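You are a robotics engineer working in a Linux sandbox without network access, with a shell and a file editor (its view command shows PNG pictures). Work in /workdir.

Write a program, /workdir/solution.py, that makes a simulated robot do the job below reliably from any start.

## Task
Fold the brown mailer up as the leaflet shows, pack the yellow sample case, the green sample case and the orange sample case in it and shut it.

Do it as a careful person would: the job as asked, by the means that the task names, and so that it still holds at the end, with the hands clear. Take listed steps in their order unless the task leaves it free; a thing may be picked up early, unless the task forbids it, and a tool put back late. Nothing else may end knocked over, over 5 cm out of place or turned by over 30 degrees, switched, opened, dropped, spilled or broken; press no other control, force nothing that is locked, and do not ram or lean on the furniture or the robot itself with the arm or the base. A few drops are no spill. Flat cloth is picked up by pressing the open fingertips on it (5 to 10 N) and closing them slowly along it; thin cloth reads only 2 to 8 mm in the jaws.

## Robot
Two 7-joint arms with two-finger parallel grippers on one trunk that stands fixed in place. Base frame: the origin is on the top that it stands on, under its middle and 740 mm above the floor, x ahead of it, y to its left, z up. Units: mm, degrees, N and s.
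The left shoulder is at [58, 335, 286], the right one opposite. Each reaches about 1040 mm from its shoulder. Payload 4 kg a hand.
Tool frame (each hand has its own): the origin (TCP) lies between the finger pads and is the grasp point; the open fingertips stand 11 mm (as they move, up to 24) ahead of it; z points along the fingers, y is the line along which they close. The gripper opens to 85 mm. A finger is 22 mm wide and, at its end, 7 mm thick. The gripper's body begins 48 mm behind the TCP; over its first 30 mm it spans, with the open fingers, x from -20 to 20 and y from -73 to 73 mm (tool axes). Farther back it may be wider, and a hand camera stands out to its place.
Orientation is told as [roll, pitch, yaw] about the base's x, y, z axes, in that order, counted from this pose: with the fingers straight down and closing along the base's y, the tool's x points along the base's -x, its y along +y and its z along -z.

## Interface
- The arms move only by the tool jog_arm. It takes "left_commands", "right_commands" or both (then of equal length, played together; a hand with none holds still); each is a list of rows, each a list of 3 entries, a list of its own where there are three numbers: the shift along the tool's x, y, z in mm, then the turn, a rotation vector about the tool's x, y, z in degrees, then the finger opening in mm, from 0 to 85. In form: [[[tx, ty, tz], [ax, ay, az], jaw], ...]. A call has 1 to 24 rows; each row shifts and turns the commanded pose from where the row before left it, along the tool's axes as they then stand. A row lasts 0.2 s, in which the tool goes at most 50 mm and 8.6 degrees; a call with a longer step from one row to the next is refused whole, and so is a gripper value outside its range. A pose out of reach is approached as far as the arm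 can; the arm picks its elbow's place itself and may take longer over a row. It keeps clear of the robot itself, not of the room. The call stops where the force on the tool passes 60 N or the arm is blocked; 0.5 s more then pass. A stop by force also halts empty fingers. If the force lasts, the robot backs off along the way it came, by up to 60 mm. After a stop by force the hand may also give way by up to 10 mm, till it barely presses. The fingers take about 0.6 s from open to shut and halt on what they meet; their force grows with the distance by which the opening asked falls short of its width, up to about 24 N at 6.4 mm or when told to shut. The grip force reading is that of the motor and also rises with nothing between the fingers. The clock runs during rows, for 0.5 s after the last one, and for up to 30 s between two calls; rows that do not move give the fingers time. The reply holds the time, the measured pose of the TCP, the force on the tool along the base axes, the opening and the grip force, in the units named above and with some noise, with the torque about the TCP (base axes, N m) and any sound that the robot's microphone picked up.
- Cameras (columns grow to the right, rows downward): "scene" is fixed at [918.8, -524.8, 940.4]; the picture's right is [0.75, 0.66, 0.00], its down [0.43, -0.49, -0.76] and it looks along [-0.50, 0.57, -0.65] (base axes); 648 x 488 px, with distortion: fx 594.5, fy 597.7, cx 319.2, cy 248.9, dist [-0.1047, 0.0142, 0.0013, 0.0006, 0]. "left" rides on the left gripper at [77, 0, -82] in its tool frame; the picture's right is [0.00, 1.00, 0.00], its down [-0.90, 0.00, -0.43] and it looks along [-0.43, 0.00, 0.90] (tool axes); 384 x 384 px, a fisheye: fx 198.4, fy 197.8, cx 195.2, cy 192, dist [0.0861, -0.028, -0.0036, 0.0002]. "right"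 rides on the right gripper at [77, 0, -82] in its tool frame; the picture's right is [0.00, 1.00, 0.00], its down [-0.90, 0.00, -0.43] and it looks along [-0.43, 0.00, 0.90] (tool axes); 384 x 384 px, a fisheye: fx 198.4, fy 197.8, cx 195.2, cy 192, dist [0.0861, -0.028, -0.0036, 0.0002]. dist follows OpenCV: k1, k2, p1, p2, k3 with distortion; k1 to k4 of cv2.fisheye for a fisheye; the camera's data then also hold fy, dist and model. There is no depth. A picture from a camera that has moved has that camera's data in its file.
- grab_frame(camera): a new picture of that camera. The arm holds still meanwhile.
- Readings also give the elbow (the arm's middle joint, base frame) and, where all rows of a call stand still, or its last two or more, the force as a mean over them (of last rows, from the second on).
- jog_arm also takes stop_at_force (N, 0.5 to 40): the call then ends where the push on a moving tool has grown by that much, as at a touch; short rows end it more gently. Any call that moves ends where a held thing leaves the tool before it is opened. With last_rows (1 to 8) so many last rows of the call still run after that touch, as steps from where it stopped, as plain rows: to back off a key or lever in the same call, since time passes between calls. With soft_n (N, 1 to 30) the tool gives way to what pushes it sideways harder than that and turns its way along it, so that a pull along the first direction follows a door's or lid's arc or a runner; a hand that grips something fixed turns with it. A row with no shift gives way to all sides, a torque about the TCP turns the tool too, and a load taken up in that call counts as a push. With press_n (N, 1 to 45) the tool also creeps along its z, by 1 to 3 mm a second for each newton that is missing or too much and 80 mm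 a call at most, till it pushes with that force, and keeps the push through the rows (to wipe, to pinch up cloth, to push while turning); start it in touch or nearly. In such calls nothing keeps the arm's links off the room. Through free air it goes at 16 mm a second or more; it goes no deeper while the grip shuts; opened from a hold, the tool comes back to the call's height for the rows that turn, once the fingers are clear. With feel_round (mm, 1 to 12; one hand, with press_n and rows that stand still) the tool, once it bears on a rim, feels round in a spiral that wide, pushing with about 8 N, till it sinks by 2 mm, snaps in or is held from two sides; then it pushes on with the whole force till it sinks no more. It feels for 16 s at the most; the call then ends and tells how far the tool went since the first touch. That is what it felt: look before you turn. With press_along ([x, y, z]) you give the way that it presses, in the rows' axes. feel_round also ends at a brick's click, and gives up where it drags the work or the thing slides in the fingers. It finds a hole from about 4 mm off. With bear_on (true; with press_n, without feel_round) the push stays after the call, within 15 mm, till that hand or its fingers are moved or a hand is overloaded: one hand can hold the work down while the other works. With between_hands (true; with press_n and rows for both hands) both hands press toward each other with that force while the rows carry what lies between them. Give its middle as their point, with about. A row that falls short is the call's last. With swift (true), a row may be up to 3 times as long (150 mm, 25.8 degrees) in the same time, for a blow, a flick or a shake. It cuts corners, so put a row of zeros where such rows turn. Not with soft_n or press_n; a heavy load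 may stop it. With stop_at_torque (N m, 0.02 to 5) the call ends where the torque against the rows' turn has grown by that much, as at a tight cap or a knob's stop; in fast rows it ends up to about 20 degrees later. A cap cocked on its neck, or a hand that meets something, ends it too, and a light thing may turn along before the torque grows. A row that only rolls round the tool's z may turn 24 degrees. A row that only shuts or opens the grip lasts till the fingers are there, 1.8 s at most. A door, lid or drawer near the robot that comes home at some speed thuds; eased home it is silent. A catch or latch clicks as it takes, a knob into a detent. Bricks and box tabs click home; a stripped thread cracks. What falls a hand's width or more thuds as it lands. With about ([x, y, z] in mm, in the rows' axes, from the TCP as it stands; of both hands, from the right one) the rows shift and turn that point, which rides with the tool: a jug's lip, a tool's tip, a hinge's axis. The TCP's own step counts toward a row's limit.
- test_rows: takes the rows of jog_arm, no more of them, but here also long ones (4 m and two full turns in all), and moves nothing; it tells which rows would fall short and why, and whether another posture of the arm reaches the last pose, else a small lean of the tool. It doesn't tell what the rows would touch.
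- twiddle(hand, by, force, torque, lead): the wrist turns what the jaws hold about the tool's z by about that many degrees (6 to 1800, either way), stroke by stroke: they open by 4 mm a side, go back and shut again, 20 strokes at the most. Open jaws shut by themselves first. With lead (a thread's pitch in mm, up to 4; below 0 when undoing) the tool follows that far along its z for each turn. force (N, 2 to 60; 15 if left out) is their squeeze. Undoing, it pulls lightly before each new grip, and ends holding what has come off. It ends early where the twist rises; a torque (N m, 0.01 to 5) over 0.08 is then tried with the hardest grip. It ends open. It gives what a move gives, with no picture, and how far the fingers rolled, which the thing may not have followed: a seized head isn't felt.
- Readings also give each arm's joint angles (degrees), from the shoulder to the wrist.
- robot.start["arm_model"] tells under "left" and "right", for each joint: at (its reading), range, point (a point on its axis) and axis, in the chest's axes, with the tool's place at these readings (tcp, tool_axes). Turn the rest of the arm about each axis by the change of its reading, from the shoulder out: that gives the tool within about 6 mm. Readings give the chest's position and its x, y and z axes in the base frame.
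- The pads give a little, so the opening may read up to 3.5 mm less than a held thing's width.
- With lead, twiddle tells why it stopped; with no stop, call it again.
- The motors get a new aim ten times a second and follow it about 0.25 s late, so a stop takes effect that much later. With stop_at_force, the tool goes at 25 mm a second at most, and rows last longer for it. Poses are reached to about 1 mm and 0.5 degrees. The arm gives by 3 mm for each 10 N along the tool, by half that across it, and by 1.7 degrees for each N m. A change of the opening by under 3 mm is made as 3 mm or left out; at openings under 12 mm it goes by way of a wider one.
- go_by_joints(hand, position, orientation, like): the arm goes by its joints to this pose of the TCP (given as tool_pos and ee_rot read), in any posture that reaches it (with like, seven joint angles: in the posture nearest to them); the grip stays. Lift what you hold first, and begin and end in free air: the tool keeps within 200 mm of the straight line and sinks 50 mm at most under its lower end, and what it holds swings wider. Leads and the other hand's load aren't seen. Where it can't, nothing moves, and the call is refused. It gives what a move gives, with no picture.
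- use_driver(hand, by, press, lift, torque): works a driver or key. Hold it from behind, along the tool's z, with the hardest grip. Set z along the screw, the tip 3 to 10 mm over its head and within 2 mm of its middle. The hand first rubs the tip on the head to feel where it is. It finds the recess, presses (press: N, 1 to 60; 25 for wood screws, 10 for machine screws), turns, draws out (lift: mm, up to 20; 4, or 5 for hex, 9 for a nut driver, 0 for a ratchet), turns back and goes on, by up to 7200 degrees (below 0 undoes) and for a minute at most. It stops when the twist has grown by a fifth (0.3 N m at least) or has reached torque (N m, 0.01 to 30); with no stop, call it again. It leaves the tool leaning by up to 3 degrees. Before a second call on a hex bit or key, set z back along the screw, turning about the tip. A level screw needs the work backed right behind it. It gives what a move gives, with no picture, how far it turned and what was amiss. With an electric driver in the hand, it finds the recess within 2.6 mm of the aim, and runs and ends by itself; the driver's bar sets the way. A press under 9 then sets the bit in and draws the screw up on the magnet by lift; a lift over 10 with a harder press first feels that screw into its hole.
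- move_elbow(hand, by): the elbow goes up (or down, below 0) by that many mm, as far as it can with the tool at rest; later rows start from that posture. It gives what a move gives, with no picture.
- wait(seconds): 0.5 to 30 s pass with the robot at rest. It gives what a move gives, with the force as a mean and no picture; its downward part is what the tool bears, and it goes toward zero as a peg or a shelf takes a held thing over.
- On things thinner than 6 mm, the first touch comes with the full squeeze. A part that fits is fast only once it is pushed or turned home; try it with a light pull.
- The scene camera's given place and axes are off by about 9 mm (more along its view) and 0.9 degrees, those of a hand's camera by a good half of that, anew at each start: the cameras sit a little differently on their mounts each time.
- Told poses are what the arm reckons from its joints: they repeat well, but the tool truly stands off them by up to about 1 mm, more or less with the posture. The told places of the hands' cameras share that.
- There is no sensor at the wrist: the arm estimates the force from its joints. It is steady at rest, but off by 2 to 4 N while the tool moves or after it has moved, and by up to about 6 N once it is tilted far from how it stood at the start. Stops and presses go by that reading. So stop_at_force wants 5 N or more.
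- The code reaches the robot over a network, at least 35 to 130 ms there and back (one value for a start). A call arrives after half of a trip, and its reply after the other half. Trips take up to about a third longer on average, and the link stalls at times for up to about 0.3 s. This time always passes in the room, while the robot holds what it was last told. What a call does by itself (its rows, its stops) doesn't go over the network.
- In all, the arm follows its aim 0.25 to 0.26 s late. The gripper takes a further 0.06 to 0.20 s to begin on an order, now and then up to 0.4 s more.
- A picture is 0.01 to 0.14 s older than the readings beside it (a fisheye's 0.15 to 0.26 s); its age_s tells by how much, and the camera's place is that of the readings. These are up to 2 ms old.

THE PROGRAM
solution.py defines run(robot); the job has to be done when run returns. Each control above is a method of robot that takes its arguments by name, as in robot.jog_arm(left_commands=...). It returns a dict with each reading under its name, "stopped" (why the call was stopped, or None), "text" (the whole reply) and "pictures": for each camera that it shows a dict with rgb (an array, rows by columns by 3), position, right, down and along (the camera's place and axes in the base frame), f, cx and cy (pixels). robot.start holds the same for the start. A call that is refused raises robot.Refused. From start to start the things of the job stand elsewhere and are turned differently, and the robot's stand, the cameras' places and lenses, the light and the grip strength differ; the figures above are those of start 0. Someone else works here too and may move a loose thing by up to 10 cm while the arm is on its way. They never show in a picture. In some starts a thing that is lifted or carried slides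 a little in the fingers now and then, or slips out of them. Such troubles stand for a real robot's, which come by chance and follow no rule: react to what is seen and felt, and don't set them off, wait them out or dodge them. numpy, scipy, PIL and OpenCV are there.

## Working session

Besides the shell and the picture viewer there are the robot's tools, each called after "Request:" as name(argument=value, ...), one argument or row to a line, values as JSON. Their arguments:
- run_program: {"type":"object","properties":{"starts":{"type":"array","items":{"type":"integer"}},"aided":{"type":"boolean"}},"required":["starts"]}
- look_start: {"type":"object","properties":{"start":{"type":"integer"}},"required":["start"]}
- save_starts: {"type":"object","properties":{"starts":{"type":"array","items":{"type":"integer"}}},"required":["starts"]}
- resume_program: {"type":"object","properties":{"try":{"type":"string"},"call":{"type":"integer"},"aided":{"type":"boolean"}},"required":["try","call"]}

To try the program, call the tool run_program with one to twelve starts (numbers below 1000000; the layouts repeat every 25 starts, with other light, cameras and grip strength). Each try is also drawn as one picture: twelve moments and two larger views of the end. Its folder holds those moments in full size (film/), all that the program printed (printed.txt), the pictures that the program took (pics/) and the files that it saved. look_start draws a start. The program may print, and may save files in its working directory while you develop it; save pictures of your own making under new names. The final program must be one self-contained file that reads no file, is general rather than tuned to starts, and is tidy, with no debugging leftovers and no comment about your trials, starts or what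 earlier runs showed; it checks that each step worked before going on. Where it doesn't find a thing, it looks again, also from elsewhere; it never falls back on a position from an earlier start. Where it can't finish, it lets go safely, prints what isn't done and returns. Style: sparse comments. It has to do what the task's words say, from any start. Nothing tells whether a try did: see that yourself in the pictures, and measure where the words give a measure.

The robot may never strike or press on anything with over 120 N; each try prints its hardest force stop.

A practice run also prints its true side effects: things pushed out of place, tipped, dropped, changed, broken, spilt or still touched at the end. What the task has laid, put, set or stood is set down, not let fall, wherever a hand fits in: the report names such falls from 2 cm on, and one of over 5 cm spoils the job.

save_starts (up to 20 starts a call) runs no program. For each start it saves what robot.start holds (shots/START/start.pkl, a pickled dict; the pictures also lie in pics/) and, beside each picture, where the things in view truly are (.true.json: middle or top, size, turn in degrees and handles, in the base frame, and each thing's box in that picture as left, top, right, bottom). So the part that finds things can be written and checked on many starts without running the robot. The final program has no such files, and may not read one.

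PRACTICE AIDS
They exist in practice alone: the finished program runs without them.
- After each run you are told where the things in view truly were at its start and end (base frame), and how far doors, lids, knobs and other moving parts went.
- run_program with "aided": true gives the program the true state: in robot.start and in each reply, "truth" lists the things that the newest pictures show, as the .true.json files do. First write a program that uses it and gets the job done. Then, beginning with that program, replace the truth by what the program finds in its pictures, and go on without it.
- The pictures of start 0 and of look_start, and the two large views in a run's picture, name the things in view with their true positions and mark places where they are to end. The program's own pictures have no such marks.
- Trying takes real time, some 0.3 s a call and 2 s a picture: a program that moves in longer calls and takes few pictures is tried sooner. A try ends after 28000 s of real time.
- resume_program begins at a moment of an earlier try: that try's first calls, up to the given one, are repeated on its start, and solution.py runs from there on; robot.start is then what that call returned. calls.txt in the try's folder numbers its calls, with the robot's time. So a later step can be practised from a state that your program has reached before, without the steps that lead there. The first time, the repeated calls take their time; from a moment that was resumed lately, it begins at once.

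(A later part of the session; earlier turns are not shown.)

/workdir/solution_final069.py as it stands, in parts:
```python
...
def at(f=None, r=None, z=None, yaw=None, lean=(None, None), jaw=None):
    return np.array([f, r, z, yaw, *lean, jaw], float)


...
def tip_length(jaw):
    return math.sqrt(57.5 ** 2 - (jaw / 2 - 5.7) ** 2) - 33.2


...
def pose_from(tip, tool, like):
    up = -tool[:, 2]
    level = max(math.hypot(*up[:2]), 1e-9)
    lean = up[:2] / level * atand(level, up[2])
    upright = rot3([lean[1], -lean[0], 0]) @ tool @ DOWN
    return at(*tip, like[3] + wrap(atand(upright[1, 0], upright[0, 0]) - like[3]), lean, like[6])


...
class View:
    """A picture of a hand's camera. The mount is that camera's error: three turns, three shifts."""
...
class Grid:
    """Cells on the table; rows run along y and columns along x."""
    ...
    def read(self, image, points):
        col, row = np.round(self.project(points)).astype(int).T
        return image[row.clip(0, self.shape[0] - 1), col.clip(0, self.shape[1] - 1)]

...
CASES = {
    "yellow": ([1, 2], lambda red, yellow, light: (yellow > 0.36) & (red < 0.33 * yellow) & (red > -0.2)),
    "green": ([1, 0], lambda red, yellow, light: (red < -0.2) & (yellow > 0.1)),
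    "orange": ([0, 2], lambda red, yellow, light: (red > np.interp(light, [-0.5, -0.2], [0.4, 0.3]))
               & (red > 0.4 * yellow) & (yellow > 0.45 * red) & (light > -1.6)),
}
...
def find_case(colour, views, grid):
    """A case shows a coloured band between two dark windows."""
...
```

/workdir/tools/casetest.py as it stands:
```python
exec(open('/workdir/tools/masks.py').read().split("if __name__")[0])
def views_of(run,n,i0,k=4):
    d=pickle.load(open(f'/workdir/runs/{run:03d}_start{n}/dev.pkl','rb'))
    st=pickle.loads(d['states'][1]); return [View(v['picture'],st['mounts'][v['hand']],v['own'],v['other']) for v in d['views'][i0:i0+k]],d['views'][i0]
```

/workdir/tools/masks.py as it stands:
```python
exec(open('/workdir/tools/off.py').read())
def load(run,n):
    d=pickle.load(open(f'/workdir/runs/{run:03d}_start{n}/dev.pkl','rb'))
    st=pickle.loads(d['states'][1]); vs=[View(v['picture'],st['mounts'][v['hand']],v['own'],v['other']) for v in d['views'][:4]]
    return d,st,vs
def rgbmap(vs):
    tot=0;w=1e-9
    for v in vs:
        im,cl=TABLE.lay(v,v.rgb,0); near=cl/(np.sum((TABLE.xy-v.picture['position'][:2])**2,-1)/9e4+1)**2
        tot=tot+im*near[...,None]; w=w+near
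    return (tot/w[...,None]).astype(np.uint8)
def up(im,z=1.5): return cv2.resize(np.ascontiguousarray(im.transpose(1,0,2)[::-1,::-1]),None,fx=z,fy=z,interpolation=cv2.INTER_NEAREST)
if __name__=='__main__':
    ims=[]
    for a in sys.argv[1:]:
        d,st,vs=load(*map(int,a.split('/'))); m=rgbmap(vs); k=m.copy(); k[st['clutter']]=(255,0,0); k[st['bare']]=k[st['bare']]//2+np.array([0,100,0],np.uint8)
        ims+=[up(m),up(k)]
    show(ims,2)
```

```bash
cd /workdir; cat src/1_base.py; cat src/2_vision.py
```

```text
"""Folds the mailer, packs the three sample cases in it and shuts it.

A frame is [x, y, turn] on the table; in the mailer's, f points to its front and r to the left.
A pose is [f, r, z, yaw, lean_f, lean_r, jaw] of the fingertips; NaN keeps a value as it is.
"""
import math
from contextlib import suppress
from functools import partial
from itertools import product

import cv2
import numpy as np
from scipy.optimize import least_squares
from scipy.spatial.transform import Rotation

LEFT, RIGHT = 1, -1
HANDS = {LEFT: "left", RIGHT: "right"}
BASE = np.zeros(3)
DOWN = np.diag([-1.0, 1.0, -1.0])
SHOULDERS = {hand: np.array([58.0, 335.0 * hand, 286.0]) for hand in HANDS}


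class Failed(Exception):
    pass


# ---------------------------------------------------------------- geometry

def sind(a):
    return math.sin(math.radians(a))


def cosd(a):
    return math.cos(math.radians(a))


def atand(y, x):
    return math.degrees(math.atan2(y, x))


def wrap(a):
    return (a + 180) % 360 - 180


def rot2(a):
    return np.array([[cosd(a), -sind(a)], [sind(a), cosd(a)]])


def rot3(vector):
    return cv2.Rodrigues(np.radians(np.array(vector, float)))[0]


def place(frame, points):
    out = np.array(points, float)
    out[..., :2] = out[..., :2] @ rot2(frame[2]).T + frame[:2]
    return out


def inverse(frame):
    return np.array([*-rot2(-frame[2]) @ frame[:2], -frame[2]])


def at(f=None, r=None, z=None, yaw=None, lean=(None, None), jaw=None):
    return np.array([f, r, z, yaw, *lean, jaw], float)


def in_base(frame, pose):
    return at(*place(frame, pose[:3]), pose[3] + frame[2], rot2(frame[2]) @ pose[4:6], pose[6])


def axes(pose):
    return rot3([-pose[5], pose[4], 0]) @ rot3([0, 0, pose[3]]) @ DOWN


def tip_length(jaw):
    return math.sqrt(57.5 ** 2 - (jaw / 2 - 5.7) ** 2) - 33.2


def tcp(pose):
    return pose[:3] - axes(pose)[:, 2] * tip_length(pose[6])


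def pose_from(tip, tool, like):
    up = -tool[:, 2]
    level = max(math.hypot(*up[:2]), 1e-9)
    lean = up[:2] / level * atand(level, up[2])
    upright = rot3([lean[1], -lean[0], 0]) @ tool @ DOWN
    return at(*tip, like[3] + wrap(atand(upright[1, 0], upright[0, 0]) - like[3]), lean, like[6])


def wrist(hand, pose):
    """From the shoulder to the wrist."""
    return tcp(pose) - axes(pose)[:, 2] * 309.5 - SHOULDERS[hand]


def in_reach(hand, pose):
    """Whether elbow and wrist keep off their stops, with the elbow up."""
    arm = wrist(hand, pose)
    length = np.linalg.norm(arm)
    if not 262 < length < 715:
        return False
    dip = math.degrees(math.acos((314 ** 2 + length ** 2 - 421 ** 2) / (2 * 314 * length)))
    forearm = rot3(np.array([-arm[1], arm[0], 0]) * dip / math.hypot(*arm[:2])) @ arm / length
    return forearm @ axes(pose)[:, 2] > cosd(110)


def gripper_parts(pose):
    """Points that fill the fingers, the knuckles, the body, the camera and the wrist."""
    gap, wide = pose[6] / 2, 63 + pose[6] * 0.15
    boxes = [(-11, 11, s * gap, s * (gap + 12), 0, 38) for s in (1, -1)]
    boxes += [(-17, 17, s * max(gap - 12, 0), s * min(gap + 40, wide), 40, 70) for s in (1, -1)]
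    boxes += [(-22, 22, -wide, wide, 70, 100), (-57, 45, -42, 42, 110, 150),
              (45, 100, -22, 22, 108, 142), (-42, 42, -42, 42, 150, 380)]
    tool, parts = axes(pose) * [1, 1, -1], []
    for box in boxes:
        spans = [np.linspace(a, b, 2 + int(abs(b - a) / 24)) for a, b in zip(box[::2], box[1::2])]
        parts.append(np.stack(np.meshgrid(*spans), -1).reshape(-1, 3) @ tool.T + pose[:3])
    return parts


# ---------------------------------------------------------------- motion

class Arms:
    def __init__(self, robot):
        self.robot, self.reply = robot, robot.start
        self.frame, self.heard = BASE, ""
        self.aim = {hand: at(0, 0, 0, 0, (0, 0), min(85, self.gap(hand))) for hand in HANDS}
        self.aim = {hand: self.measured(hand) for hand in HANDS}

    def call(self, control, **arguments):
        self.reply = getattr(self.robot, control)(**arguments)
        self.heard += str(self.reply.get("heard") or "")
        return self.reply

    def gap(self, hand):
        return self.reply[HANDS[hand] + "_finger_gap"]

    def measured(self, hand):
        name, aim = HANDS[hand], self.aim[hand]
        tool = Rotation.from_euler("xyz", self.reply[name + "_ee_rot"], degrees=True).as_matrix() @ DOWN
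        return pose_from(self.reply[name + "_tool_pos"] + tool[:, 2] * tip_length(aim[6]), tool, aim)

    def now(self, hand):
        return in_base(inverse(self.frame), self.aim[hand])

    @staticmethod
    def rows(poses):
        return [[(axes(a).T @ (tcp(b) - tcp(a))).tolist(),
                 Rotation.from_matrix(axes(a).T @ axes(b)).as_rotvec(degrees=True).tolist(), float(b[6])]
                for a, b in zip(poses, poses[1:])]

    def path(self, ways, step, turn):
        here = {hand: self.now(hand) for hand in ways}
        path = []
        for i in range(max(map(len, ways.values()))):
            shift = {hand: np.nan_to_num(way[i] - here[hand]) if i < len(way) else np.zeros(7)
                     for hand, way in ways.items()}
            count = max(max(math.hypot(*d[:3]) / step, (abs(d[3]) + math.hypot(*d[4:6])) / turn) for d in shift.values())
            count = max(1, math.ceil(count - 1e-6))
            path += [{hand: here[hand] + shift[hand] * k / count for hand in ways} for k in range(1, count + 1)]
            here = {hand: here[hand] + shift[hand] for hand in ways}
        return path

    def move(self, ways, step=33, turn=8.5, dwell=0, touch=None):
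        """Moves the hands through their lists of poses; False if a touch cut that short."""
        path = self.path(ways, step, turn)
        path += path[-1:] * dwell
        options = {"stop_at_force": touch} if touch else {}
        setbacks = 0
        while path:
            part = [{hand: in_base(self.frame, poses[hand]) for hand in ways} for poses in path[:24]]
            rows = {HANDS[hand] + "_commands": self.rows([self.aim[hand]] + [p[hand] for p in part]) for hand in ways}
            stopped = self.call("jog_arm", **rows, **options)["stopped"]
            self.aim.update(part[-1])
            reached = {hand: self.measured(hand) for hand in ways}
            misses = [max(np.linalg.norm((reached[hand] - p[hand])[:6]) for hand in ways) for p in part]
            if not stopped and "out of reach" not in self.reply["text"] and misses[-1] < 25:
                path = path[24:]
                continue
            # The robot now counts its rows from where it stands.
            done = int(np.argmin(misses))
            self.aim.update({hand: np.r_[reached[hand][:6], part[done][hand][6]] for hand in ways})
            if stopped and "held thing" not in stopped:
                if touch:
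                    return False
                raise Failed(stopped)
            setbacks += 1
            if setbacks > 8 or misses[done] > 45:
                raise Failed("an arm fell short of its aim")
            rest = [poses for poses in path[done:] if stopped or poses is not path[done]]
            path = self.path({hand: [poses[hand] for poses in rest] for hand in ways}, step, turn)
        return True

    def go(self, hand, *way, **options):
        return self.move({hand: way}, **options)

    def can_go(self, hand, *way):
        poses = [self.aim[hand]] + [in_base(self.frame, pose) for pose in way]
        reply = self.robot.test_rows(**{HANDS[hand] + "_commands": self.rows(poses)})
        return "every row is in reach" in reply["text"]

    def swing(self, hand, pose):
        """Goes by the joints, into the plain posture with the elbow up."""
        pose = in_base(self.frame, pose)
        x, y, _ = wrist(hand, pose)
        first = -hand * atand(y, x)
        self.call("go_by_joints", hand=HANDS[hand], position=tcp(pose).tolist(),
                  orientation=Rotation.from_matrix(axes(pose) @ DOWN).as_euler("xyz", degrees=True).tolist(),
                  like=[first, 20, 0, 90, 0, 70, 180 - first - hand * pose[3]])
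        self.aim[hand] = pose
        if self.reply["stopped"]:
            self.aim[hand] = self.measured(hand)
            raise Failed(self.reply["stopped"])


# ---------------------------------------------------------------- vision

def rectangle(f0, f1, r0, r1):
    return [(f0, r0), (f1, r0), (f1, r1), (f0, r1)]


def mirrored(half):
    return half + [(f, -r) for f, r in half[::-1]]


def mailer_panels():
    """name: (parent, a point of the crease, the direction away from it, outline when flat)"""
    ear = [(115, 95), (114, 119), (109, 132), (98, 145), (56, 145), (56, 95)]
    panels = {
        "floor": (None, None, None, rectangle(-54, 54, -98, 98)),
        "front": ("floor", (54, 0), (1, 0), mirrored([(54, 95), (117, 95), (117, 11), (109, 7)])),
        "back": ("floor", (-54, 0), (-1, 0), rectangle(-117, -54, -95, 95)),
        "lid": ("back", (-117, 0), (-1, 0), rectangle(-222, -117, -87, 87)),
        "flap": ("lid", (-222, 0), (-1, 0), mirrored([(-222, 82), (-262, 82), (-273, 77), (-278, 66)])),
    }
    for name, parent, crease, outline in (
            ("front ear", "front", 95, ear),
            ("back ear", "back", 95, [(-f, r) for f, r in ear]),
            ("wing", "lid", 87, [(-121, 87), (-132, 109), (-147, 128), (-163, 142), (-199, 142), (-217, 87)]),
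            ("outer", "floor", 98, rectangle(-54, 54, 98, 161.5)),
            ("top", "outer", 161.5, rectangle(-54, 54, 161.5, 168)),
            ("inner", "top", 168, rectangle(-50, 50, 168, 229))):
        for s in HANDS:
            panels[name, s] = (parent if parent in panels else (parent, s), (0, s * crease), (0, s),
                               [(f, s * r) for f, r in outline])
    return panels


class Body:
    """Hinged panels of one thickness. The first of its channels outshines the second more than on the table."""

    def __init__(self, panels, thickness, channels):
        self.panels, self.half, self.channels = panels, thickness / 2, channels
        self.frame, self.angles, self.rims = np.zeros(3), {}, {}
        for name, (*_, outline) in panels.items():
            corners = np.array(outline, float)
            self.rims[name] = np.vstack([np.linspace(a, b, 1 + int(np.linalg.norm(b - a) / 6), endpoint=False)
                                         for a, b in zip(corners, np.roll(corners, -1, 0))])
        self.ends = np.cumsum([len(rim) for rim in self.rims.values()])
        self.after = np.concatenate([np.roll(part, -1) for part in np.split(np.arange(self.ends[-1]), self.ends[:-1])])

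    def points(self, face=0):
        """The panels' rims in the base frame, on the lower face (-1), the upper (1) or midway."""
        moves, out = {}, []
        for name, (parent, crease, away, _) in self.panels.items():
            turn, shift = moves.get(parent, (np.eye(3), np.array([0, 0, self.half])))
            if self.angles.get(name):
                fold = rot3(np.array([away[1], -away[0], 0]) * self.angles[name])
                turn, shift = turn @ fold, shift + turn @ (np.eye(3) - fold)[:, :2] @ crease
            moves[name] = turn, shift
            out.append(self.rims[name] @ turn[:, :2].T + turn[:, 2] * face * self.half + shift)
        return place(self.frame, np.vstack(out))

    def cover(self, project, shape, zoom=1):
        mask = np.zeros((shape[0] * zoom, shape[1] * zoom), np.uint8)
        for face in (-1, 0, 1):
            pixels = np.round(((project(self.points(face)) + 0.5) * zoom - 0.5) * 16).astype(np.int32)
            for rim in np.split(pixels, self.ends[:-1]):
                cv2.fillPoly(mask, [rim], 1, shift=4)
        return mask


def sample(image, pixels, blend=cv2.INTER_LINEAR):
    return cv2.remap(image, pixels.astype(np.float32), None, blend)


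class View:
    """A picture of a hand's camera. The mount is that camera's error: three turns, three shifts."""

    def __init__(self, picture, mount, own, other):
        self.picture, self.mount = picture, mount
        self.axes = np.array([picture[k] for k in ("right", "down", "along")])
        self.rgb = cv2.GaussianBlur(picture["rgb"].astype(np.float32), (0, 0), 0.7)
        self.clear = np.zeros(self.rgb.shape[:2], np.uint8)
        cv2.circle(self.clear, (int(picture["cx"]), int(picture["cy"])), int(picture["f"] * 1.06), 1, -1)
        for part in gripper_parts(own)[:5] + gripper_parts(other):
            part = part[(part - picture["position"]) @ self.axes[2] > 15]
            if len(part):
                hull = cv2.convexHull(self.project(part).astype(np.int32))
                cv2.fillPoly(self.clear, [hull], 0)
        self.clear = cv2.erode(self.clear, np.ones((9, 9), np.uint8), borderValue=0)
        log = np.log(self.rgb + 4)
        tint = np.dstack([log[..., 0] - log[..., 1], log[..., 1] - log[..., 2], log[..., 1]])
        seen = tint[(self.clear > 0) & (self.rgb.min(2) > 45) & (self.rgb.max(2) < 250)]
        grey = seen[seen[:, 1] < np.percentile(seen[:, 1], 12) + 0.1]
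        grey = grey[grey[:, 0] < np.percentile(grey[:, 0], 20) + 0.08]
        self.tint = tint - np.median(grey, 0)

    def project(self, points):
        p = self.picture
        q = (points - p["position"]) @ (rot3(self.mount[:3]) @ self.axes).T + self.mount[3:]
        out = np.hypot(q[..., 0], q[..., 1]) + 1e-9
        angle = np.arctan2(out, q[..., 2])
        scale = angle * np.polyval([*p["dist"][::-1], 1], np.minimum(angle, 1.15) ** 2) / out
        return q[..., :2] * scale[..., None] * [p["f"], p["fy"]] + [p["cx"], p["cy"]] - 0.5


class Grid:
    """Cells on the table; rows run along y and columns along x."""

    def __init__(self, x0, x1, y0, y1, cell):
        self.corner, self.cell = np.array([x0, y0], float), cell
        self.xy = np.stack(np.meshgrid(np.arange(x0, x1, cell), np.arange(y0, y1, cell)), -1).astype(float)
        self.shape = self.xy.shape[:2]

    def project(self, points):
        return (points[..., :2] - self.corner) / self.cell

    def read(self, image, points):
        col, row = np.round(self.project(points)).astype(int).T
        return image[row.clip(0, self.shape[0] - 1), col.clip(0, self.shape[1] - 1)]

    def lay(self, view, image, z):
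        """The image as if all that it shows lay at height z, and where the view is clear."""
        pixels = view.project(np.dstack([self.xy, np.full(self.shape, z)]))
        return sample(image, pixels), sample(view.clear, pixels, cv2.INTER_NEAREST) > 0

    def mosaic(self, views, feature, z):
        total, weight = 0, 1e-9
        for view in views:
            image, clear = self.lay(view, feature(view.tint).astype(np.float32), z)
            near = clear / (np.sum((self.xy - view.picture["position"][:2]) ** 2, -1) / 9e4 + 1) ** 2
            total, weight = total + image * near, weight + near
        return (total / weight).astype(np.float32)

    def search(self, images, pattern, radius, turns):
        """The frame in which pattern(f, r), one weight for each image, scores best."""
        n = int(radius / self.cell)
        offsets = np.stack(np.meshgrid(*[np.arange(-n, n + 1) * self.cell] * 2), -1)
        best = -np.inf, None
        for turn in turns:
            weights = pattern(*np.moveaxis(offsets @ rot2(turn), -1, 0))
            score = sum(cv2.filter2D(image, -1, w.astype(np.float32), borderType=cv2.BORDER_CONSTANT)
                        for image, w in zip(images, weights))
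            if score.max() > best[0]:
                best = score.max(), np.array([*self.xy.reshape(-1, 2)[score.argmax()], turn])
        return best


TABLE = Grid(-200, 600, -600, 700, 5)


def is_card(tint):
    return (tint[..., 1] > 0.13) & (tint[..., 0] > -0.05) & (tint[..., 2] > -2.2)


def find_edges(body, view, span):
    """Rim segments on the body's outline, their normals, and how far along these the picture has them."""
    pixels = view.project(body.points())
    middle, along = (pixels + pixels[body.after]) / 2, pixels[body.after] - pixels
    length = np.linalg.norm(along, axis=1)
    normal = along[:, ::-1] * [1, -1] / (length[:, None] + 1e-9)
    thick = np.abs(np.sum((view.project(body.points(1)) - pixels) * normal, 1))
    cover = body.cover(view.project, view.clear.shape, 2)

    def covered(distances):
        probes = middle[:, None] + normal[:, None] * distances[..., None]
        return sample(cover, probes * 2 + 0.5, cv2.INTER_NEAREST).any(1)

    beyond = thick[:, None] + [1.2, 2.5, 4]
    normal[covered(beyond)] *= -1
    keep = ~covered(beyond) & covered(-beyond[:, 1:2]) & (length > 0.8)
    steps = np.arange(-span - 3, span + 3.1, 0.5)
    probes = middle[:, None] + normal[:, None] * (thick[:, None] + steps)[..., None]
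    keep &= sample(view.clear, probes, cv2.INTER_NEAREST).all(1)
    high, low = np.moveaxis(sample(view.rgb, probes)[..., body.channels] + 4, -1, 0)
    fall = cv2.filter2D(np.log(high / low), -1, np.array([[1.0] * 5 + [0] * 3 + [-1.0] * 5]) / 5)[:, 6:-6]
    best = np.argmax(np.minimum(fall, 0.2) + fall / 20 - np.abs(steps[6:-6]) * 0.04 / span, 1)
    rows = np.arange(len(best))[:, None]
    window = best[:, None] + np.arange(13)
    high, low = high[rows, window], low[rows, window]
    # This mix of the two channels is zero on the background, however bright that is.
    share = high - low * (high[:, -2:].sum(1) / low[:, -2:].sum(1))[:, None]
    share = np.maximum.accumulate(share[:, ::-1], 1)
    inside = np.clip(share / np.maximum(share[:, -1:], 1e-3) * 2 - 0.5, 0, 1).sum(1)
    found = keep & (fall[rows[:, 0], best] > 0.09)
    offset = steps[best] + (inside - 0.5) * 0.5
    return np.flatnonzero(found), normal[found], (np.sum(middle * normal, 1) + offset)[found], keep.sum()


def fit(body, views, hinges=(), mounts=(), spans=(10, 5, 3, 2)):
    """Fits the body's frame, these hinges and these cameras' mounts; gives the share of the outline that fits."""
    def assign(x):
        body.frame = x[:3].copy()
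        body.angles.update(zip(hinges, x[3:]))
        for mount, values in zip(mounts, x[3 + len(hinges):].reshape(-1, 6)):
            mount[:] = values

    def misses():
        points, out = body.points(), []
        for view, (index, normal, target, _) in zip(views, edges):
            middle = (view.project(points[index]) + view.project(points[body.after[index]])) / 2
            out.append(np.sum(middle * normal, 1) - target)
        return np.concatenate(out)

    def cost(x, soft):
        assign(x)
        miss = misses()
        return np.r_[np.sign(miss) * soft * np.sqrt(np.log1p((miss / soft) ** 2)), (x - prior) / spread]

    x = np.r_[body.frame, [body.angles.get(name, 0) for name in hinges], np.ravel(mounts)]
    prior = np.r_[x[:3 + len(hinges)], np.zeros(6 * len(mounts))]
    spread = np.r_[20, 20, 8, [12] * len(hinges), [0.35, 0.35, 0.35, 3, 3, 6] * len(mounts)]
    for span in spans:
        edges = [find_edges(body, view, span) for view in views]
        x = least_squares(cost, x, x_scale=spread, args=(span / 3,), max_nfev=8).x
        assign(x)
    return np.sum(np.abs(misses()) < 1.5) / max(sum(edge[3] for edge in edges), 20)


def overlay(mailer, views, hinges):
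    """Shifts the mailer and swings these hinges till it covers the most card and the least else."""
    cards = [(is_card(view.tint) * 2 - 1) * view.clear for view in views]

    def score(x):
        mailer.frame = x[:3]
        mailer.angles.update(zip(hinges, x[3:]))
        gain = sum(card[mailer.cover(view.project, card.shape) > 0].sum() for view, card in zip(views, cards))
        return gain - np.abs(x - start).sum() * 4

    x = start = np.r_[mailer.frame, [mailer.angles.get(name, 0) for name in hinges]]
    best = score(x)
    for size in (24, 12, 6):
        steps = np.diag(np.r_[size, size, size / 3, [size] * len(hinges)])
        for _ in range(8):
            gain, better = max(((score(y), y) for y in np.vstack([x + steps, x - steps])), key=lambda p: p[0])
            if gain <= best:
                break
            best, x = gain, better
    score(x)


def find_blank(mailer, views):
    mailer.frame, mailer.angles = BASE, {}
    local = Grid(-320, 321, -320, 321, 5)
    inside = mailer.cover(local.project, local.shape)
    weights = (2.0 * inside - cv2.dilate(inside, np.ones((11, 11), np.uint8))) / inside.sum()
    card = TABLE.mosaic(views, lambda tint: is_card(tint) * 2 - 1, 3)
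    score, mailer.frame = TABLE.search([card], lambda f, r: [local.read(weights, np.dstack([f, r])).T],
                                       320, range(-180, 180, 4))
    return score > 0.6


def find_table_edge(views, origin, turns, distances, stretch):
    """A frame on the sharpest line beside the card, with f away from the origin, and its score."""
    images = []
    for view in views:
        free = view.clear * (1 - cv2.dilate(is_card(view.tint).astype(np.uint8), np.ones((5, 5), np.uint8)))
        glare = cv2.erode(view.rgb.min(2), np.ones((9, 9), np.uint8)) > 247
        images.append(np.dstack([view.tint * [1, 0, 0.4], free * ~glare]).astype(np.float32))

    def best(turns, distances, sharp):
        found = []
        lines = np.stack(np.meshgrid(distances, stretch, [0]), -1)[:, :, 0]
        kernel = np.zeros((1, 1 + 2 * int(9 / (distances[1] - distances[0]))))
        kernel[0] = np.sign(np.arange(kernel.size) - kernel.size // 2) * 2 / kernel.size
        for turn in turns:
            total, count = 0, 40
            for view, image in zip(views, images):
                strip = sample(image, view.project(place([*origin[:2], turn], lines)))
                free = cv2.erode(strip[..., 3], np.ones(kernel.shape, np.uint8)) > 0.99
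                step = cv2.filter2D(strip[..., :3], -1, kernel)
                if sharp:
                    step -= (np.roll(step, 4, 1) + np.roll(step, -4, 1)) / 2
                step *= (free / (np.linalg.norm(step, axis=2) + 0.06))[..., None]
                total, count = total + np.linalg.norm(step.sum(0), axis=1), count + free.sum(0)
            score = total / count
            found.append((score.max(), turn, distances[score.argmax()]))
        return max(found)

    score, turn, distance = best(np.array(turns, float), np.array(distances, float), True)
    _, turn, distance = best(turn + np.arange(-2, 2.1, 0.2), distance + np.arange(-28, 28, 1.0), False)
    return np.array([*place([*origin[:2], turn], [distance, 0]), wrap(turn)]), score


CASES = {
    "yellow": ([1, 2], lambda red, yellow, light: (yellow > 0.36) & (red < 0.33 * yellow) & (red > -0.2)),
    "green": ([1, 0], lambda red, yellow, light: (red < -0.2) & (yellow > 0.1)),
    "orange": ([0, 2], lambda red, yellow, light: (red > np.interp(light, [-0.5, -0.2], [0.4, 0.3]))
               & (red > 0.4 * yellow) & (yellow > 0.45 * red) & (light > -1.6)),
}


def is_coloured(colour, tint):
    return CASES[colour][1](*np.moveaxis(tint, -1, 0))


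def find_case(colour, views, grid):
    """A case shows a coloured band between two dark windows."""
    def pattern(f, r):
        band, windows = (abs(f) < 11) & (abs(r) < 21), (abs(abs(f) - 26) < 10) & (abs(r) < 19)
        around = (abs(f) < 62) & (abs(r) < 47) & ((abs(f) > 46) | (abs(r) > 31))
        band, windows, around = (part / part.sum() for part in (band, windows, around))
        return band - around - windows, windows - around - band / 2

    band = grid.mosaic(views, partial(is_coloured, colour), 17)
    grey = grid.mosaic(views, lambda tint: np.hypot(tint[..., 0], tint[..., 1]) < 0.25, 17)
    light = grid.mosaic(views, lambda tint: tint[..., 2], 17)
    block = np.ones((int(66 / grid.cell) | 1,) * 2, np.uint8)
    dark = np.clip((cv2.morphologyEx(light, cv2.MORPH_CLOSE, block).clip(0) - light) / 0.6, 0, 1)
    score, frame = grid.search([band, dark * grey * cv2.dilate(band, block)], pattern, 80, range(0, 180, 6))
    if score < 1.1:
        return None
    case = Body({"case": (None, None, None, rectangle(-38, 38, -23, 23))}, 17, CASES[colour][0])
    case.frame = frame
    return case.frame if fit(case, views, spans=(5, 3)) > 0.5 else frame


def find_band(colour, view, frame, z):
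    """The middle of a case's band at height z, as f and r in this frame."""
    cells = np.stack(np.meshgrid(np.arange(-54, 55), np.arange(-95, 96), [z]), -1)[:, :, 0]
    band = is_coloured(colour, sample(view.tint, view.project(place(frame, cells))))
    band = cv2.morphologyEx(band.astype(np.uint8), cv2.MORPH_OPEN, np.ones((13, 13), np.uint8))
    labels = cv2.connectedComponents(band)[1]
    areas = np.bincount(labels[band > 0], minlength=1)
    return cells[labels == areas.argmax()].mean(0)[:2] if areas.max() > 400 else None
```

```bash
cd /workdir; tail -130 runs/069_start134/calls.txt | cut -c1-150; ls runs/069_start134/pics | tail -50
```

```text
645 1220.8 s jog_arm
646 1221.7 s jog_arm
647 1229.7 s go_by_joints
648 1229.8 s test_rows
649 1232.0 s jog_arm
650 1232.0 s grab_frame
651 1233.9 s jog_arm
652 1235.7 s jog_arm
653 1236.9 s jog_arm
654 1239.4 s go_by_joints
655 1242.7 s jog_arm
656 1242.7 s grab_frame
657 1242.8 s grab_frame
658 1246.1 s jog_arm
659 1246.1 s grab_frame
660 1246.2 s grab_frame
661 1249.3 s jog_arm
662 1250.0 s jog_arm
663 1258.0 s go_by_joints
664 1258.1 s test_rows
665 1260.3 s jog_arm
666 1260.3 s grab_frame
667 1262.3 s jog_arm
668 1264.0 s jog_arm
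669 1265.3 s jog_arm
670 1267.8 s go_by_joints
671 1271.0 s jog_arm
672 1271.1 s grab_frame
673 1271.2 s grab_frame
674 1274.4 s jog_arm
675 1274.5 s grab_frame
676 1274.6 s grab_frame
677 1277.8 s jog_arm
678 1278.6 s jog_arm
679 1286.9 s go_by_joints
680 1286.9 s test_rows
681 1289.1 s jog_arm
682 1289.1 s grab_frame
683 1291.3 s jog_arm
684 1293.1 s jog_arm
685 1294.4 s jog_arm
686 1297.1 s go_by_joints
687 1300.3 s jog_arm
688 1300.3 s grab_frame
689 1300.4 s grab_frame
690 1303.7 s jog_arm
691 1303.7 s grab_frame
692 1303.8 s grab_frame
693 1306.9 s jog_arm
694 1307.7 s jog_arm
695 1315.7 s go_by_joints
696 1315.8 s test_rows
697 1317.9 s jog_arm
698 1318.0 s grab_frame
699 1320.1 s jog_arm
700 1321.9 s jog_arm
701 1323.2 s jog_arm
702 1325.7 s go_by_joints
703 1328.9 s jog_arm
704 1328.9 s grab_frame
705 1329.0 s grab_frame
706 1332.2 s jog_arm
707 1332.3 s grab_frame
708 1332.4 s grab_frame
709 1336.0 s jog_arm
710 1336.7 s jog_arm
711 1344.9 s go_by_joints
712 1344.9 s test_rows
713 1347.1 s jog_arm
714 1347.2 s grab_frame
715 1349.0 s jog_arm
716 1350.8 s jog_arm
717 1352.0 s jog_arm
718 1354.7 s go_by_joints
719 1357.8 s jog_arm
720 1357.9 s grab_frame
721 1358.0 s grab_frame
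722 1361.2 s jog_arm
723 1361.3 s grab_frame
724 1361.4 s grab_frame
725 1364.6 s jog_arm
726 1365.3 s jog_arm
727 1373.4 s go_by_joints
728 1373.4 s test_rows
729 1375.6 s jog_arm
730 1375.6 s grab_frame
731 1377.5 s jog_arm
732 1379.3 s jog_arm
733 1380.6 s jog_arm
734 1383.1 s go_by_joints
735 1386.2 s jog_arm
736 1386.3 s grab_frame
737 1386.4 s grab_frame
738 1389.7 s jog_arm
739 1389.7 s grab_frame
740 1389.8 s grab_frame
741 1393.4 s jog_arm
742 1394.1 s jog_arm
743 1402.2 s go_by_joints
744 1402.2 s test_rows
745 1404.4 s jog_arm
746 1404.5 s grab_frame
747 1406.4 s jog_arm
748 1408.2 s jog_arm
749 1409.4 s jog_arm
750 1412.0 s go_by_joints
751 1415.1 s jog_arm
752 1415.2 s grab_frame
753 1415.3 s grab_frame
754 1418.5 s jog_arm
755 1418.6 s grab_frame
756 1418.7 s grab_frame
757 1421.7 s jog_arm
758 1422.4 s jog_arm
759 1430.6 s go_by_joints
760 1430.6 s test_rows
761 1432.8 s jog_arm
762 1432.9 s grab_frame
763 1434.7 s jog_arm
764 1436.5 s jog_arm
765 1438.1 s jog_arm
766 1440.7 s go_by_joints
767 1443.9 s jog_arm
768 1444.0 s grab_frame
769 1444.1 s grab_frame
770 1447.3 s jog_arm
771 1447.4 s grab_frame
772 1447.5 s grab_frame
773 1450.0 s jog_arm
774 1451.3 s jog_arm
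757_right.json
757_right.png
763_left.json
763_left.png
764_right.json
764_right.png
766_left.json
766_left.png
767_right.json
767_right.png
774_right.json
774_right.png
780_left.json
780_left.png
781_right.json
781_right.png
783_left.json
783_left.png
784_right.json
784_right.png
790_right.json
790_right.png
796_left.json
796_left.png
797_right.json
797_right.png
799_left.json
799_left.png
800_right.json
800_right.png
806_right.json
806_right.png
812_left.json
812_left.png
813_right.json
813_right.png
816_left.json
816_left.png
817_right.json
817_right.png
823_right.json
823_right.png
829_left.json
829_left.png
830_right.json
830_right.png
832_left.json
832_left.png
833_right.json
833_right.png
```

```bash
cd /workdir; python3 -c "
from PIL import Image
ims=[Image.open(f'runs/069_start134/pics/{n}.png').convert('RGB').resize((600,600)) for n in ('823_right','830_right','833_right')]
W=Image.new('RGB',(1800,600))
for i,im in enumerate(ims): W.paste(im,(600*i,0))
W.save('/tmp/a.png')"; cat runs/069_start134/pics/823_right.json; cat tools/edgeset.py | head -50; cat tools/casescore.py
```

```text
{"position": [140.8, -118.9, 152.4], "right": [0.9514, -0.3079, 0.0021], "down": [-0.1756, -0.537, 0.8252], "along": [-0.253, -0.7854, -0.565], "f": 198.4, "cx": 195.2, "cy": 192.0, "fy": 197.8, "dist": [0.0861, -0.028, -0.0036, 0.0002], "model": "fisheye", "age_s": 0.154}# collects survey views -> /workdir/view/surveys.pkl
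import sys,glob,pickle,json,os
exec(''.join(open(f).read() for f in sorted(glob.glob('/workdir/src/[0-9]_*.py'))))
from PIL import Image
out={}; tmpl=None
for f in sorted(glob.glob('/workdir/runs/*/dev.pkl')):
    try: P=pickle.load(open(f,'rb')); D=P['views']
    except Exception as e: continue
    if int(f.split('/')[-2][:3])>=44 and len(D)>=6 and D[0].get('call',99)<12 and D[0].get('step','').startswith('look'):
        n=int(f.split('start')[1].split('/')[0])
        if n%25==21: continue
        mounts={d['hand']:d['mount'] for d in D[6:8]} if len(D)>=8 else {}
        work=pickle.loads(P['states'][1])['work'] if 1 in P['states'] else None
        out[n]=dict(views=[dict(picture=d['picture'],hand=d['hand'],own=d['own'],other=d['other'],mount=mounts.get(d['hand'],np.zeros(6))) for d in D[:4]],box=D[0]['box'],work=work)
        tmpl=D
for d in sorted(glob.glob('/workdir/runs/*_start*')):
    n=int(d.split('start')[1])
    if os.path.exists(d+'/dev.pkl') or int(d.split('/')[-1][:3])<60 or n in out or n%25==21: continue
    fs=sorted(glob.glob(d+'/pics/*.json'))[3:9]
    if len(fs)<6: continue
    vs=[]
    for f,t in zip(fs,tmpl):
        p={k:np.array(v) if isinstance(v,list) else v for k,v in json.load(open(f)).items()}; p['rgb']=np.array(Image.open(f[:-4]+'png').convert('RGB'))
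        vs.append(dict(picture=p,hand=t['hand'],own=t['own'],other=t['other'],mount=np.zeros(6)))
    m=Body(mailer_panels(),3,[1,2]); V=[View(v['picture'],v['mount'],v['own'],v['other']) for v in vs[:4]]
    find_blank(m,V); fit(m,V)
    out[n]=dict(views=vs[:4],box=m.frame,work=None)
pickle.dump(out,open('/workdir/view/surveys.pkl','wb'))
for n in sorted(out,key=lambda n:(n%25,n)):
    o=out[n]; V=[View(v['picture'],v['mount'],v['own'],v['other']) for v in o['views']]
    e,q=find_table_edge(V,o['box'],range(-45,45),range(40,330,3),range(-400,400,8))
    print(n%25,n,np.round(o['box']),'edge x at y=90: %.0f turn %.1f q %.2f'%(e[0]-(90-e[1])*math.tan(math.radians(e[2])),e[2],q))
exec(open('/workdir/tools/casetest.py').read())
import re
def scores(colour,views,grid):
    out=[]; _s=Grid.search
    def s(self,images,pattern,radius,turns):
        out.append((images,pattern,radius,turns)); return _s(self,images,pattern,radius,turns)
    Grid.search=s; find_case(colour,views,grid); Grid.search=_s
    return out[0]
if __name__=='__main__':
  for d in sorted(glob.glob('/workdir/runs/04[9]_*')+glob.glob('/workdir/runs/05[345]_*')+[x for a in sys.argv[1:] for x in glob.glob(f'/workdir/runs/{a}_*')]):
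    run,n=map(int,re.findall(r'(\d+)_start(\d+)',d)[0])
    if run==49 and n in(65,63,68,73,60) or run==53: continue
    vs,v0=views_of(run,n,0); g=Grid(-100,480,-460,600,4); line=f'{run}/{n} '
    for c in CASES:
        images,pattern,radius,turns=scores(c,vs,g); t=v0['cases'][c]; near=np.linalg.norm(g.xy-t[:2],axis=-1)<60
        a=g.search([i*near for i in images],pattern,radius,turns); b=g.search([i*~near for i in images],pattern,radius,turns)
        line+=f'| {c[0]} {a[0]:.2f} vs {b[0]:.2f} @{fm(b[1][:2],0):9s}'
    print(line)
```

View /tmp/a.png

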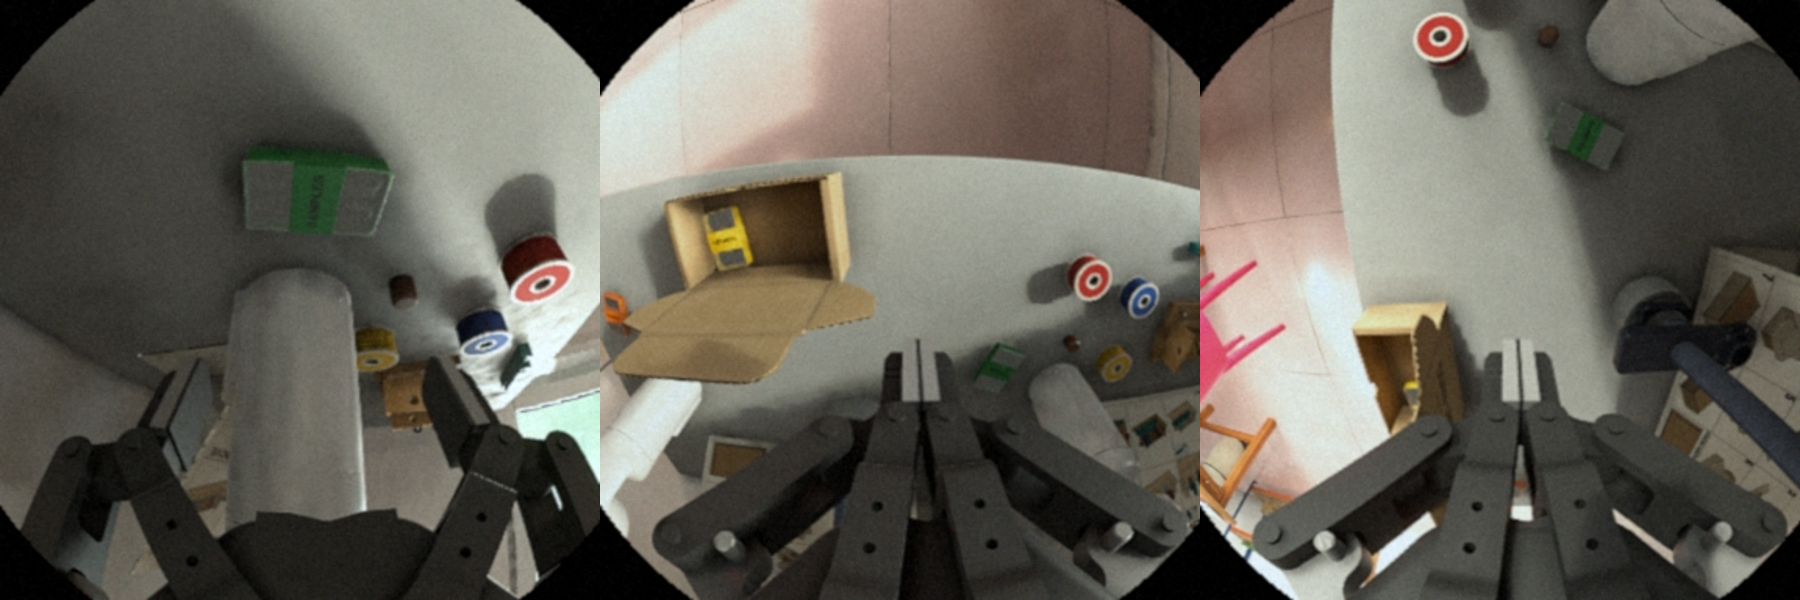

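```bash
cd /workdir; cat tools/casetest.py; cat > /tmp/c134.py <<'E'
import sys,glob,json
exec(''.join(open(f).read() for f in sorted(glob.glob('/workdir/src/[0-9]_*.py'))))
from PIL import Image
def load(f,jaw):
    p={k:np.array(v) if isinstance(v,list) else v for k,v in json.load(open(f+'.json')).items()}; p['rgb']=np.array(Image.open(f+'.png').convert('RGB'))
    cam=np.array([p[k] for k in ('right','down','along')])
    local=np.array([[0,1,0],[-.903,0,-.43],[-.43,0,.903]])
    tool=cam.T@local
    u,_,vt=np.linalg.svd(tool); tool=u@vt
    t=p['position']-tool@[77,0,-82]
    own=pose_from(t+tool[:,2]*tip_length(jaw),tool,at(0,0,0,0,(0,0),jaw))
    return View(p,np.zeros(6),own,at(380,2000,280,0,(0,0),0))
out=[]; _s=Grid.search
def s(self,images,pattern,radius,turns):
    r=_s(self,images,pattern,radius,turns); out.append((r,images)); return r
Grid.search=s
if __name__=='__main__':
    v=load('/workdir/runs/069_start134/pics/823_right',85); x,y=109,-219
    print(find_case('green',[v],Grid(x-170,x+170,y-170,y+170,2)),out[-1][0])
    Image.fromarray((np.hstack(out[-1][1])*255).astype(np.uint8)).resize((1360,680)).save('/tmp/a.png')
    vs=[load(f'/workdir/runs/069_start134/pics/{n}',0) for n in('829_left','830_right','832_left','833_right')]
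    print(find_case('green',vs,Grid(-100,480,-460,600,4)),out[-1][0])
E
python3 /tmp/c134.py
```

```text
exec(open('/workdir/tools/masks.py').read().split("if __name__")[0])
def views_of(run,n,i0,k=4):
    d=pickle.load(open(f'/workdir/runs/{run:03d}_start{n}/dev.pkl','rb'))
    st=pickle.loads(d['states'][1]); return [View(v['picture'],st['mounts'][v['hand']],v['own'],v['other']) for v in d['views'][i0:i0+k]],d['views'][i0]
None (np.float32(1.0058165), array([ 115., -217.,  156.]))
[ 104. -224.  156.] (np.float32(1.1304065), array([ 104., -224.,  156.]))
```

View /tmp/a.png

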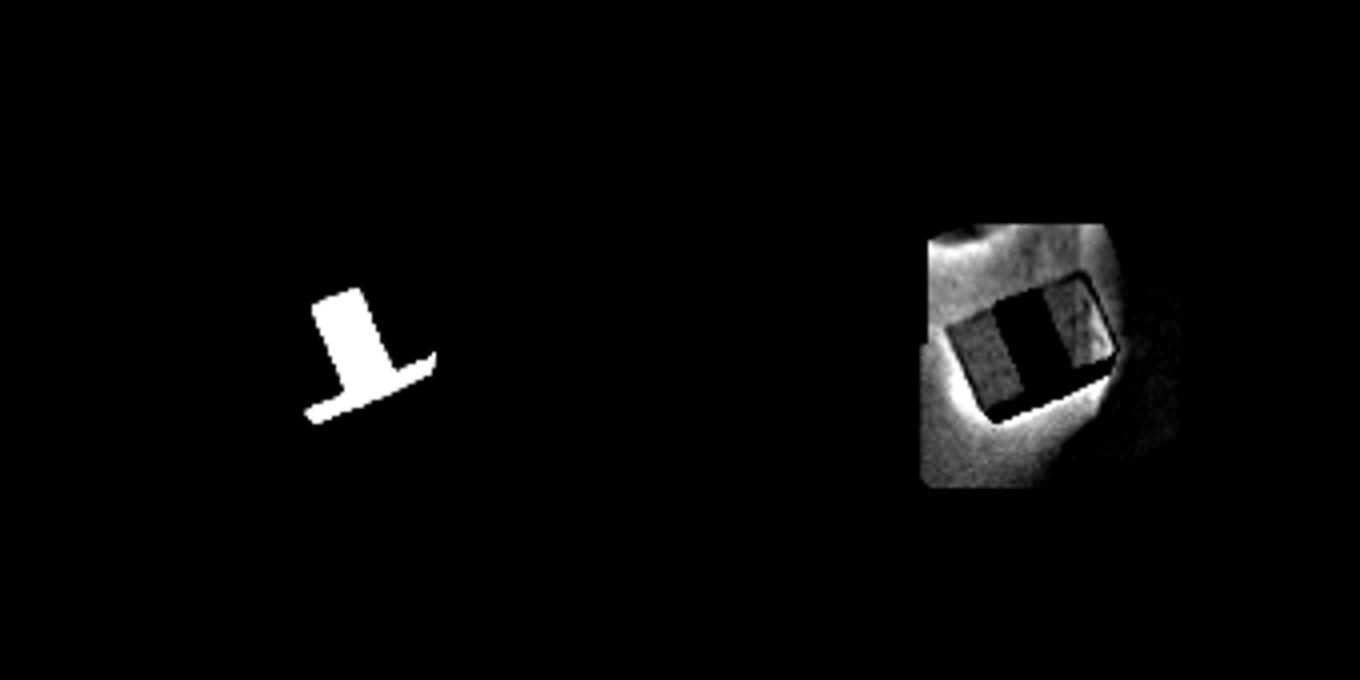

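```bash
cd /workdir; cat > tools/casemargin.py <<'E'
import sys,glob,json,os
exec(open('/tmp/c134.py').read().split("if __name__")[0])
from multiprocessing import Pool
rec=[]
def s2(self,images,pattern,radius,turns):
    r=_s(self,images,pattern,radius,turns); rec.append((r,images,pattern,radius,turns)); return r
Grid.search=s2
def one(d):
    fs=sorted(glob.glob(d+'/pics/*.json'))
    names=[]
    for f in fs[3:14]:
        p=json.load(open(f))
        if abs(p['position'][2]-365)<12: names.append(f[:-5])
    vs=[load(n,0) for n in names[:4]]
    if len(vs)<4: return d+' ?'
    g=Grid(-100,480,-460,600,4); line=d.split('/')[-1]+' '
    for c in CASES:
        find_case(c,vs,g); (sc,fr),images,pattern,radius,turns=rec[-1]
        near=np.linalg.norm(g.xy-fr[:2],axis=-1)<70
        b=_s(g,[i*~near for i in images],pattern,radius,turns)
        line+=f'| {c[0]} {sc:.2f} vs {b[0]:.2f} @{b[1][0]:4.0f},{b[1][1]:4.0f} '
    return line
if __name__=='__main__':
    ds=[x for a in sys.argv[1:] for x in sorted(glob.glob(f'/workdir/runs/{a}_*'))]
    with Pool(4) as P:
        for l in P.map(one,ds): print(l)
E
cp /tmp/c134.py tools/c134.py; sed -i 's#/tmp/c134.py#/workdir/tools/c134.py#' tools/casemargin.py; nproc; time python3 tools/casemargin.py 060 067 069
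```

```text
2
060_start100 | y 1.33 vs 0.74 @  64,-428 | g 1.46 vs 0.07 @  44,-232 | o 1.24 vs 0.02 @ 364, 296 
060_start101 | y 1.56 vs 0.67 @  64,-424 | g 1.37 vs 0.03 @   4,-292 | o 1.42 vs 0.01 @ 248, 376 
060_start102 | y 1.49 vs 0.60 @ 128,-384 | g 1.60 vs 0.09 @ 116,-236 | o 1.43 vs 0.01 @ 164, 488 
060_start103 | y 1.48 vs 0.00 @ 216,-272 | g 1.61 vs 0.06 @  20,-280 | o 1.57 vs 0.02 @ 112, 352 
060_start104 | y 1.39 vs 0.68 @ 120,-412 | g 1.63 vs 0.02 @ 168, -56 | o 1.38 vs 0.02 @ 256, 444 
060_start105 | y 1.67 vs 0.01 @ 240,-240 | g 1.58 vs 0.02 @  -4,-284 | o 1.64 vs 0.02 @ 128, 240 
060_start106 | y 1.34 vs 0.64 @ 128,-396 | g 1.21 vs 0.02 @  60,-260 | o 1.55 vs 0.02 @ 164, 424 
060_start107 | y 1.29 vs 1.13 @ 120,-452 | g 1.47 vs 0.06 @  92,-284 | o 1.56 vs 0.00 @ 360, 412 
060_start108 | y 1.76 vs 0.63 @ 112,-404 | g 1.15 vs 0.24 @  32,-232 | o 1.65 vs 0.00 @ 308, 404 
060_start109 | y 1.62 vs 0.69 @ 148,-408 | g 1.37 vs 0.02 @ 152,-252 | o 1.37 vs 0.01 @ 248, 392 
060_start110 | y 1.36 vs 0.71 @  72,-440 | g 1.71 vs 0.01 @ -12,-236 | o 1.45 vs 0.02 @ 196, 384 
060_start111 | y 1.42 vs 0.66 @ 128,-380 | g 1.17 vs 0.09 @ 124,-160 | o 1.59 vs 0.16 @ 236,-292 
067_start114 | y 1.28 vs 0.69 @ 116,-408 | g 1.64 vs 0.01 @ 296, -40 | o 1.54 vs 0.00 @ 204, 408 
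067_start115 | y 1.78 vs 0.01 @ 224,-232 | g 1.44 vs 0.06 @ 112,-148 | o 1.53 vs 0.02 @ 268, 248 
067_start116 | y 1.33 vs 0.01 @ 268,-172 | g 1.65 vs 0.01 @  20,-276 | o 1.51 vs 0.01 @ 276, 320 
067_start117 | y 1.74 vs 0.57 @ 136,-416 | g 1.35 vs 0.16 @   4,-188 | o 1.55 vs 0.01 @ 148, 372 
067_start118 | y 1.55 vs 0.04 @ 224,-352 | g 1.46 vs 0.07 @  96,-176 | o 1.73 vs 0.01 @ 248, 372 
067_start119 | y 1.44 vs 0.03 @ 156,-260 | g 1.30 vs 0.10 @ 164,-160 | o 1.28 vs 0.29 @ 156,-424 
067_start120 | y 1.55 vs 0.68 @ 140,-416 | g 1.68 vs 0.01 @ 224, -80 | o 1.55 vs 0.04 @ 160,-332 
/workdir/runs/067_start121 ?
067_start122 | y 1.39 vs 1.03 @ 128,-452 | g 1.53 vs 0.04 @ 184,-256 | o 1.26 vs 0.02 @ 228, 320 
067_start123 | y 1.70 vs 0.62 @ 120,-404 | g 1.21 vs 0.19 @  72,-284 | o 1.40 vs 0.01 @ 220, 408 
067_start124 | y 1.57 vs 0.97 @ 136,-444 | g 1.69 vs 0.06 @  24,-280 | o 1.41 vs 0.08 @ 124,-372 
067_start125 | y 1.41 vs 0.72 @ 132,-404 | g 1.70 vs 0.03 @  44,-180 | o 1.64 vs 0.02 @ 260, 456 
069_start126 | y 1.55 vs 0.57 @ 116,-408 | g 1.48 vs 0.02 @  88,-284 | o 1.54 vs 0.00 @ 380, 360 
069_start127 | y 1.45 vs 0.66 @ 120,-400 | g 1.61 vs 0.09 @ 116,-232 | o 1.38 vs 0.00 @ 164, 476 
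069_start128 | y 1.25 vs 0.02 @ 240,-276 | g 1.47 vs 0.13 @  36,-308 | o 1.56 vs 0.02 @  96, 376 
069_start129 | y 1.57 vs 0.66 @ 112,-408 | g 1.69 vs 0.01 @ 184,-160 | o 1.61 vs 0.01 @ 144, 456 
069_start130 | y 1.57 vs 0.01 @ 240,-244 | g 1.46 vs 0.02 @  52,-176 | o 1.60 vs 0.02 @ 128, 240 
069_start131 | y 1.49 vs 0.65 @  68,-424 | g 1.47 vs 0.01 @  16,-180 | o 1.46 vs 0.01 @ 136, 476 
069_start132 | y 1.34 vs 0.92 @ 120,-444 | g 1.54 vs 0.03 @  80,-136 | o 1.19 vs 0.00 @ 252, 376 
069_start133 | y 1.62 vs 0.67 @ 140,-412 | g 1.23 vs 0.06 @  72,-252 | o 1.65 vs 0.00 @ 204, 364 
069_start134 | y 1.50 vs 0.68 @ 152,-412 | g 1.23 vs 0.04 @  72,-128 | o 1.45 vs 0.01 @ 292, 364 
069_start135 | y 1.54 vs 0.75 @ 144,-420 | g 1.48 vs 0.04 @ 104,-204 | o 1.47 vs 0.07 @ 140,-340 
069_start136 | y 1.55 vs 0.62 @ 124,-408 | g 1.57 vs 0.09 @  52,-256 | o 1.38 vs 0.00 @ 212, 472 
069_start137 | y 1.58 vs 0.80 @ 116,-460 | g 1.41 vs 0.09 @  48,-264 | o 1.54 vs 0.01 @ 152, 332 
real	1m39.475s
user	3m15.904s
sys	0m0.566s
```

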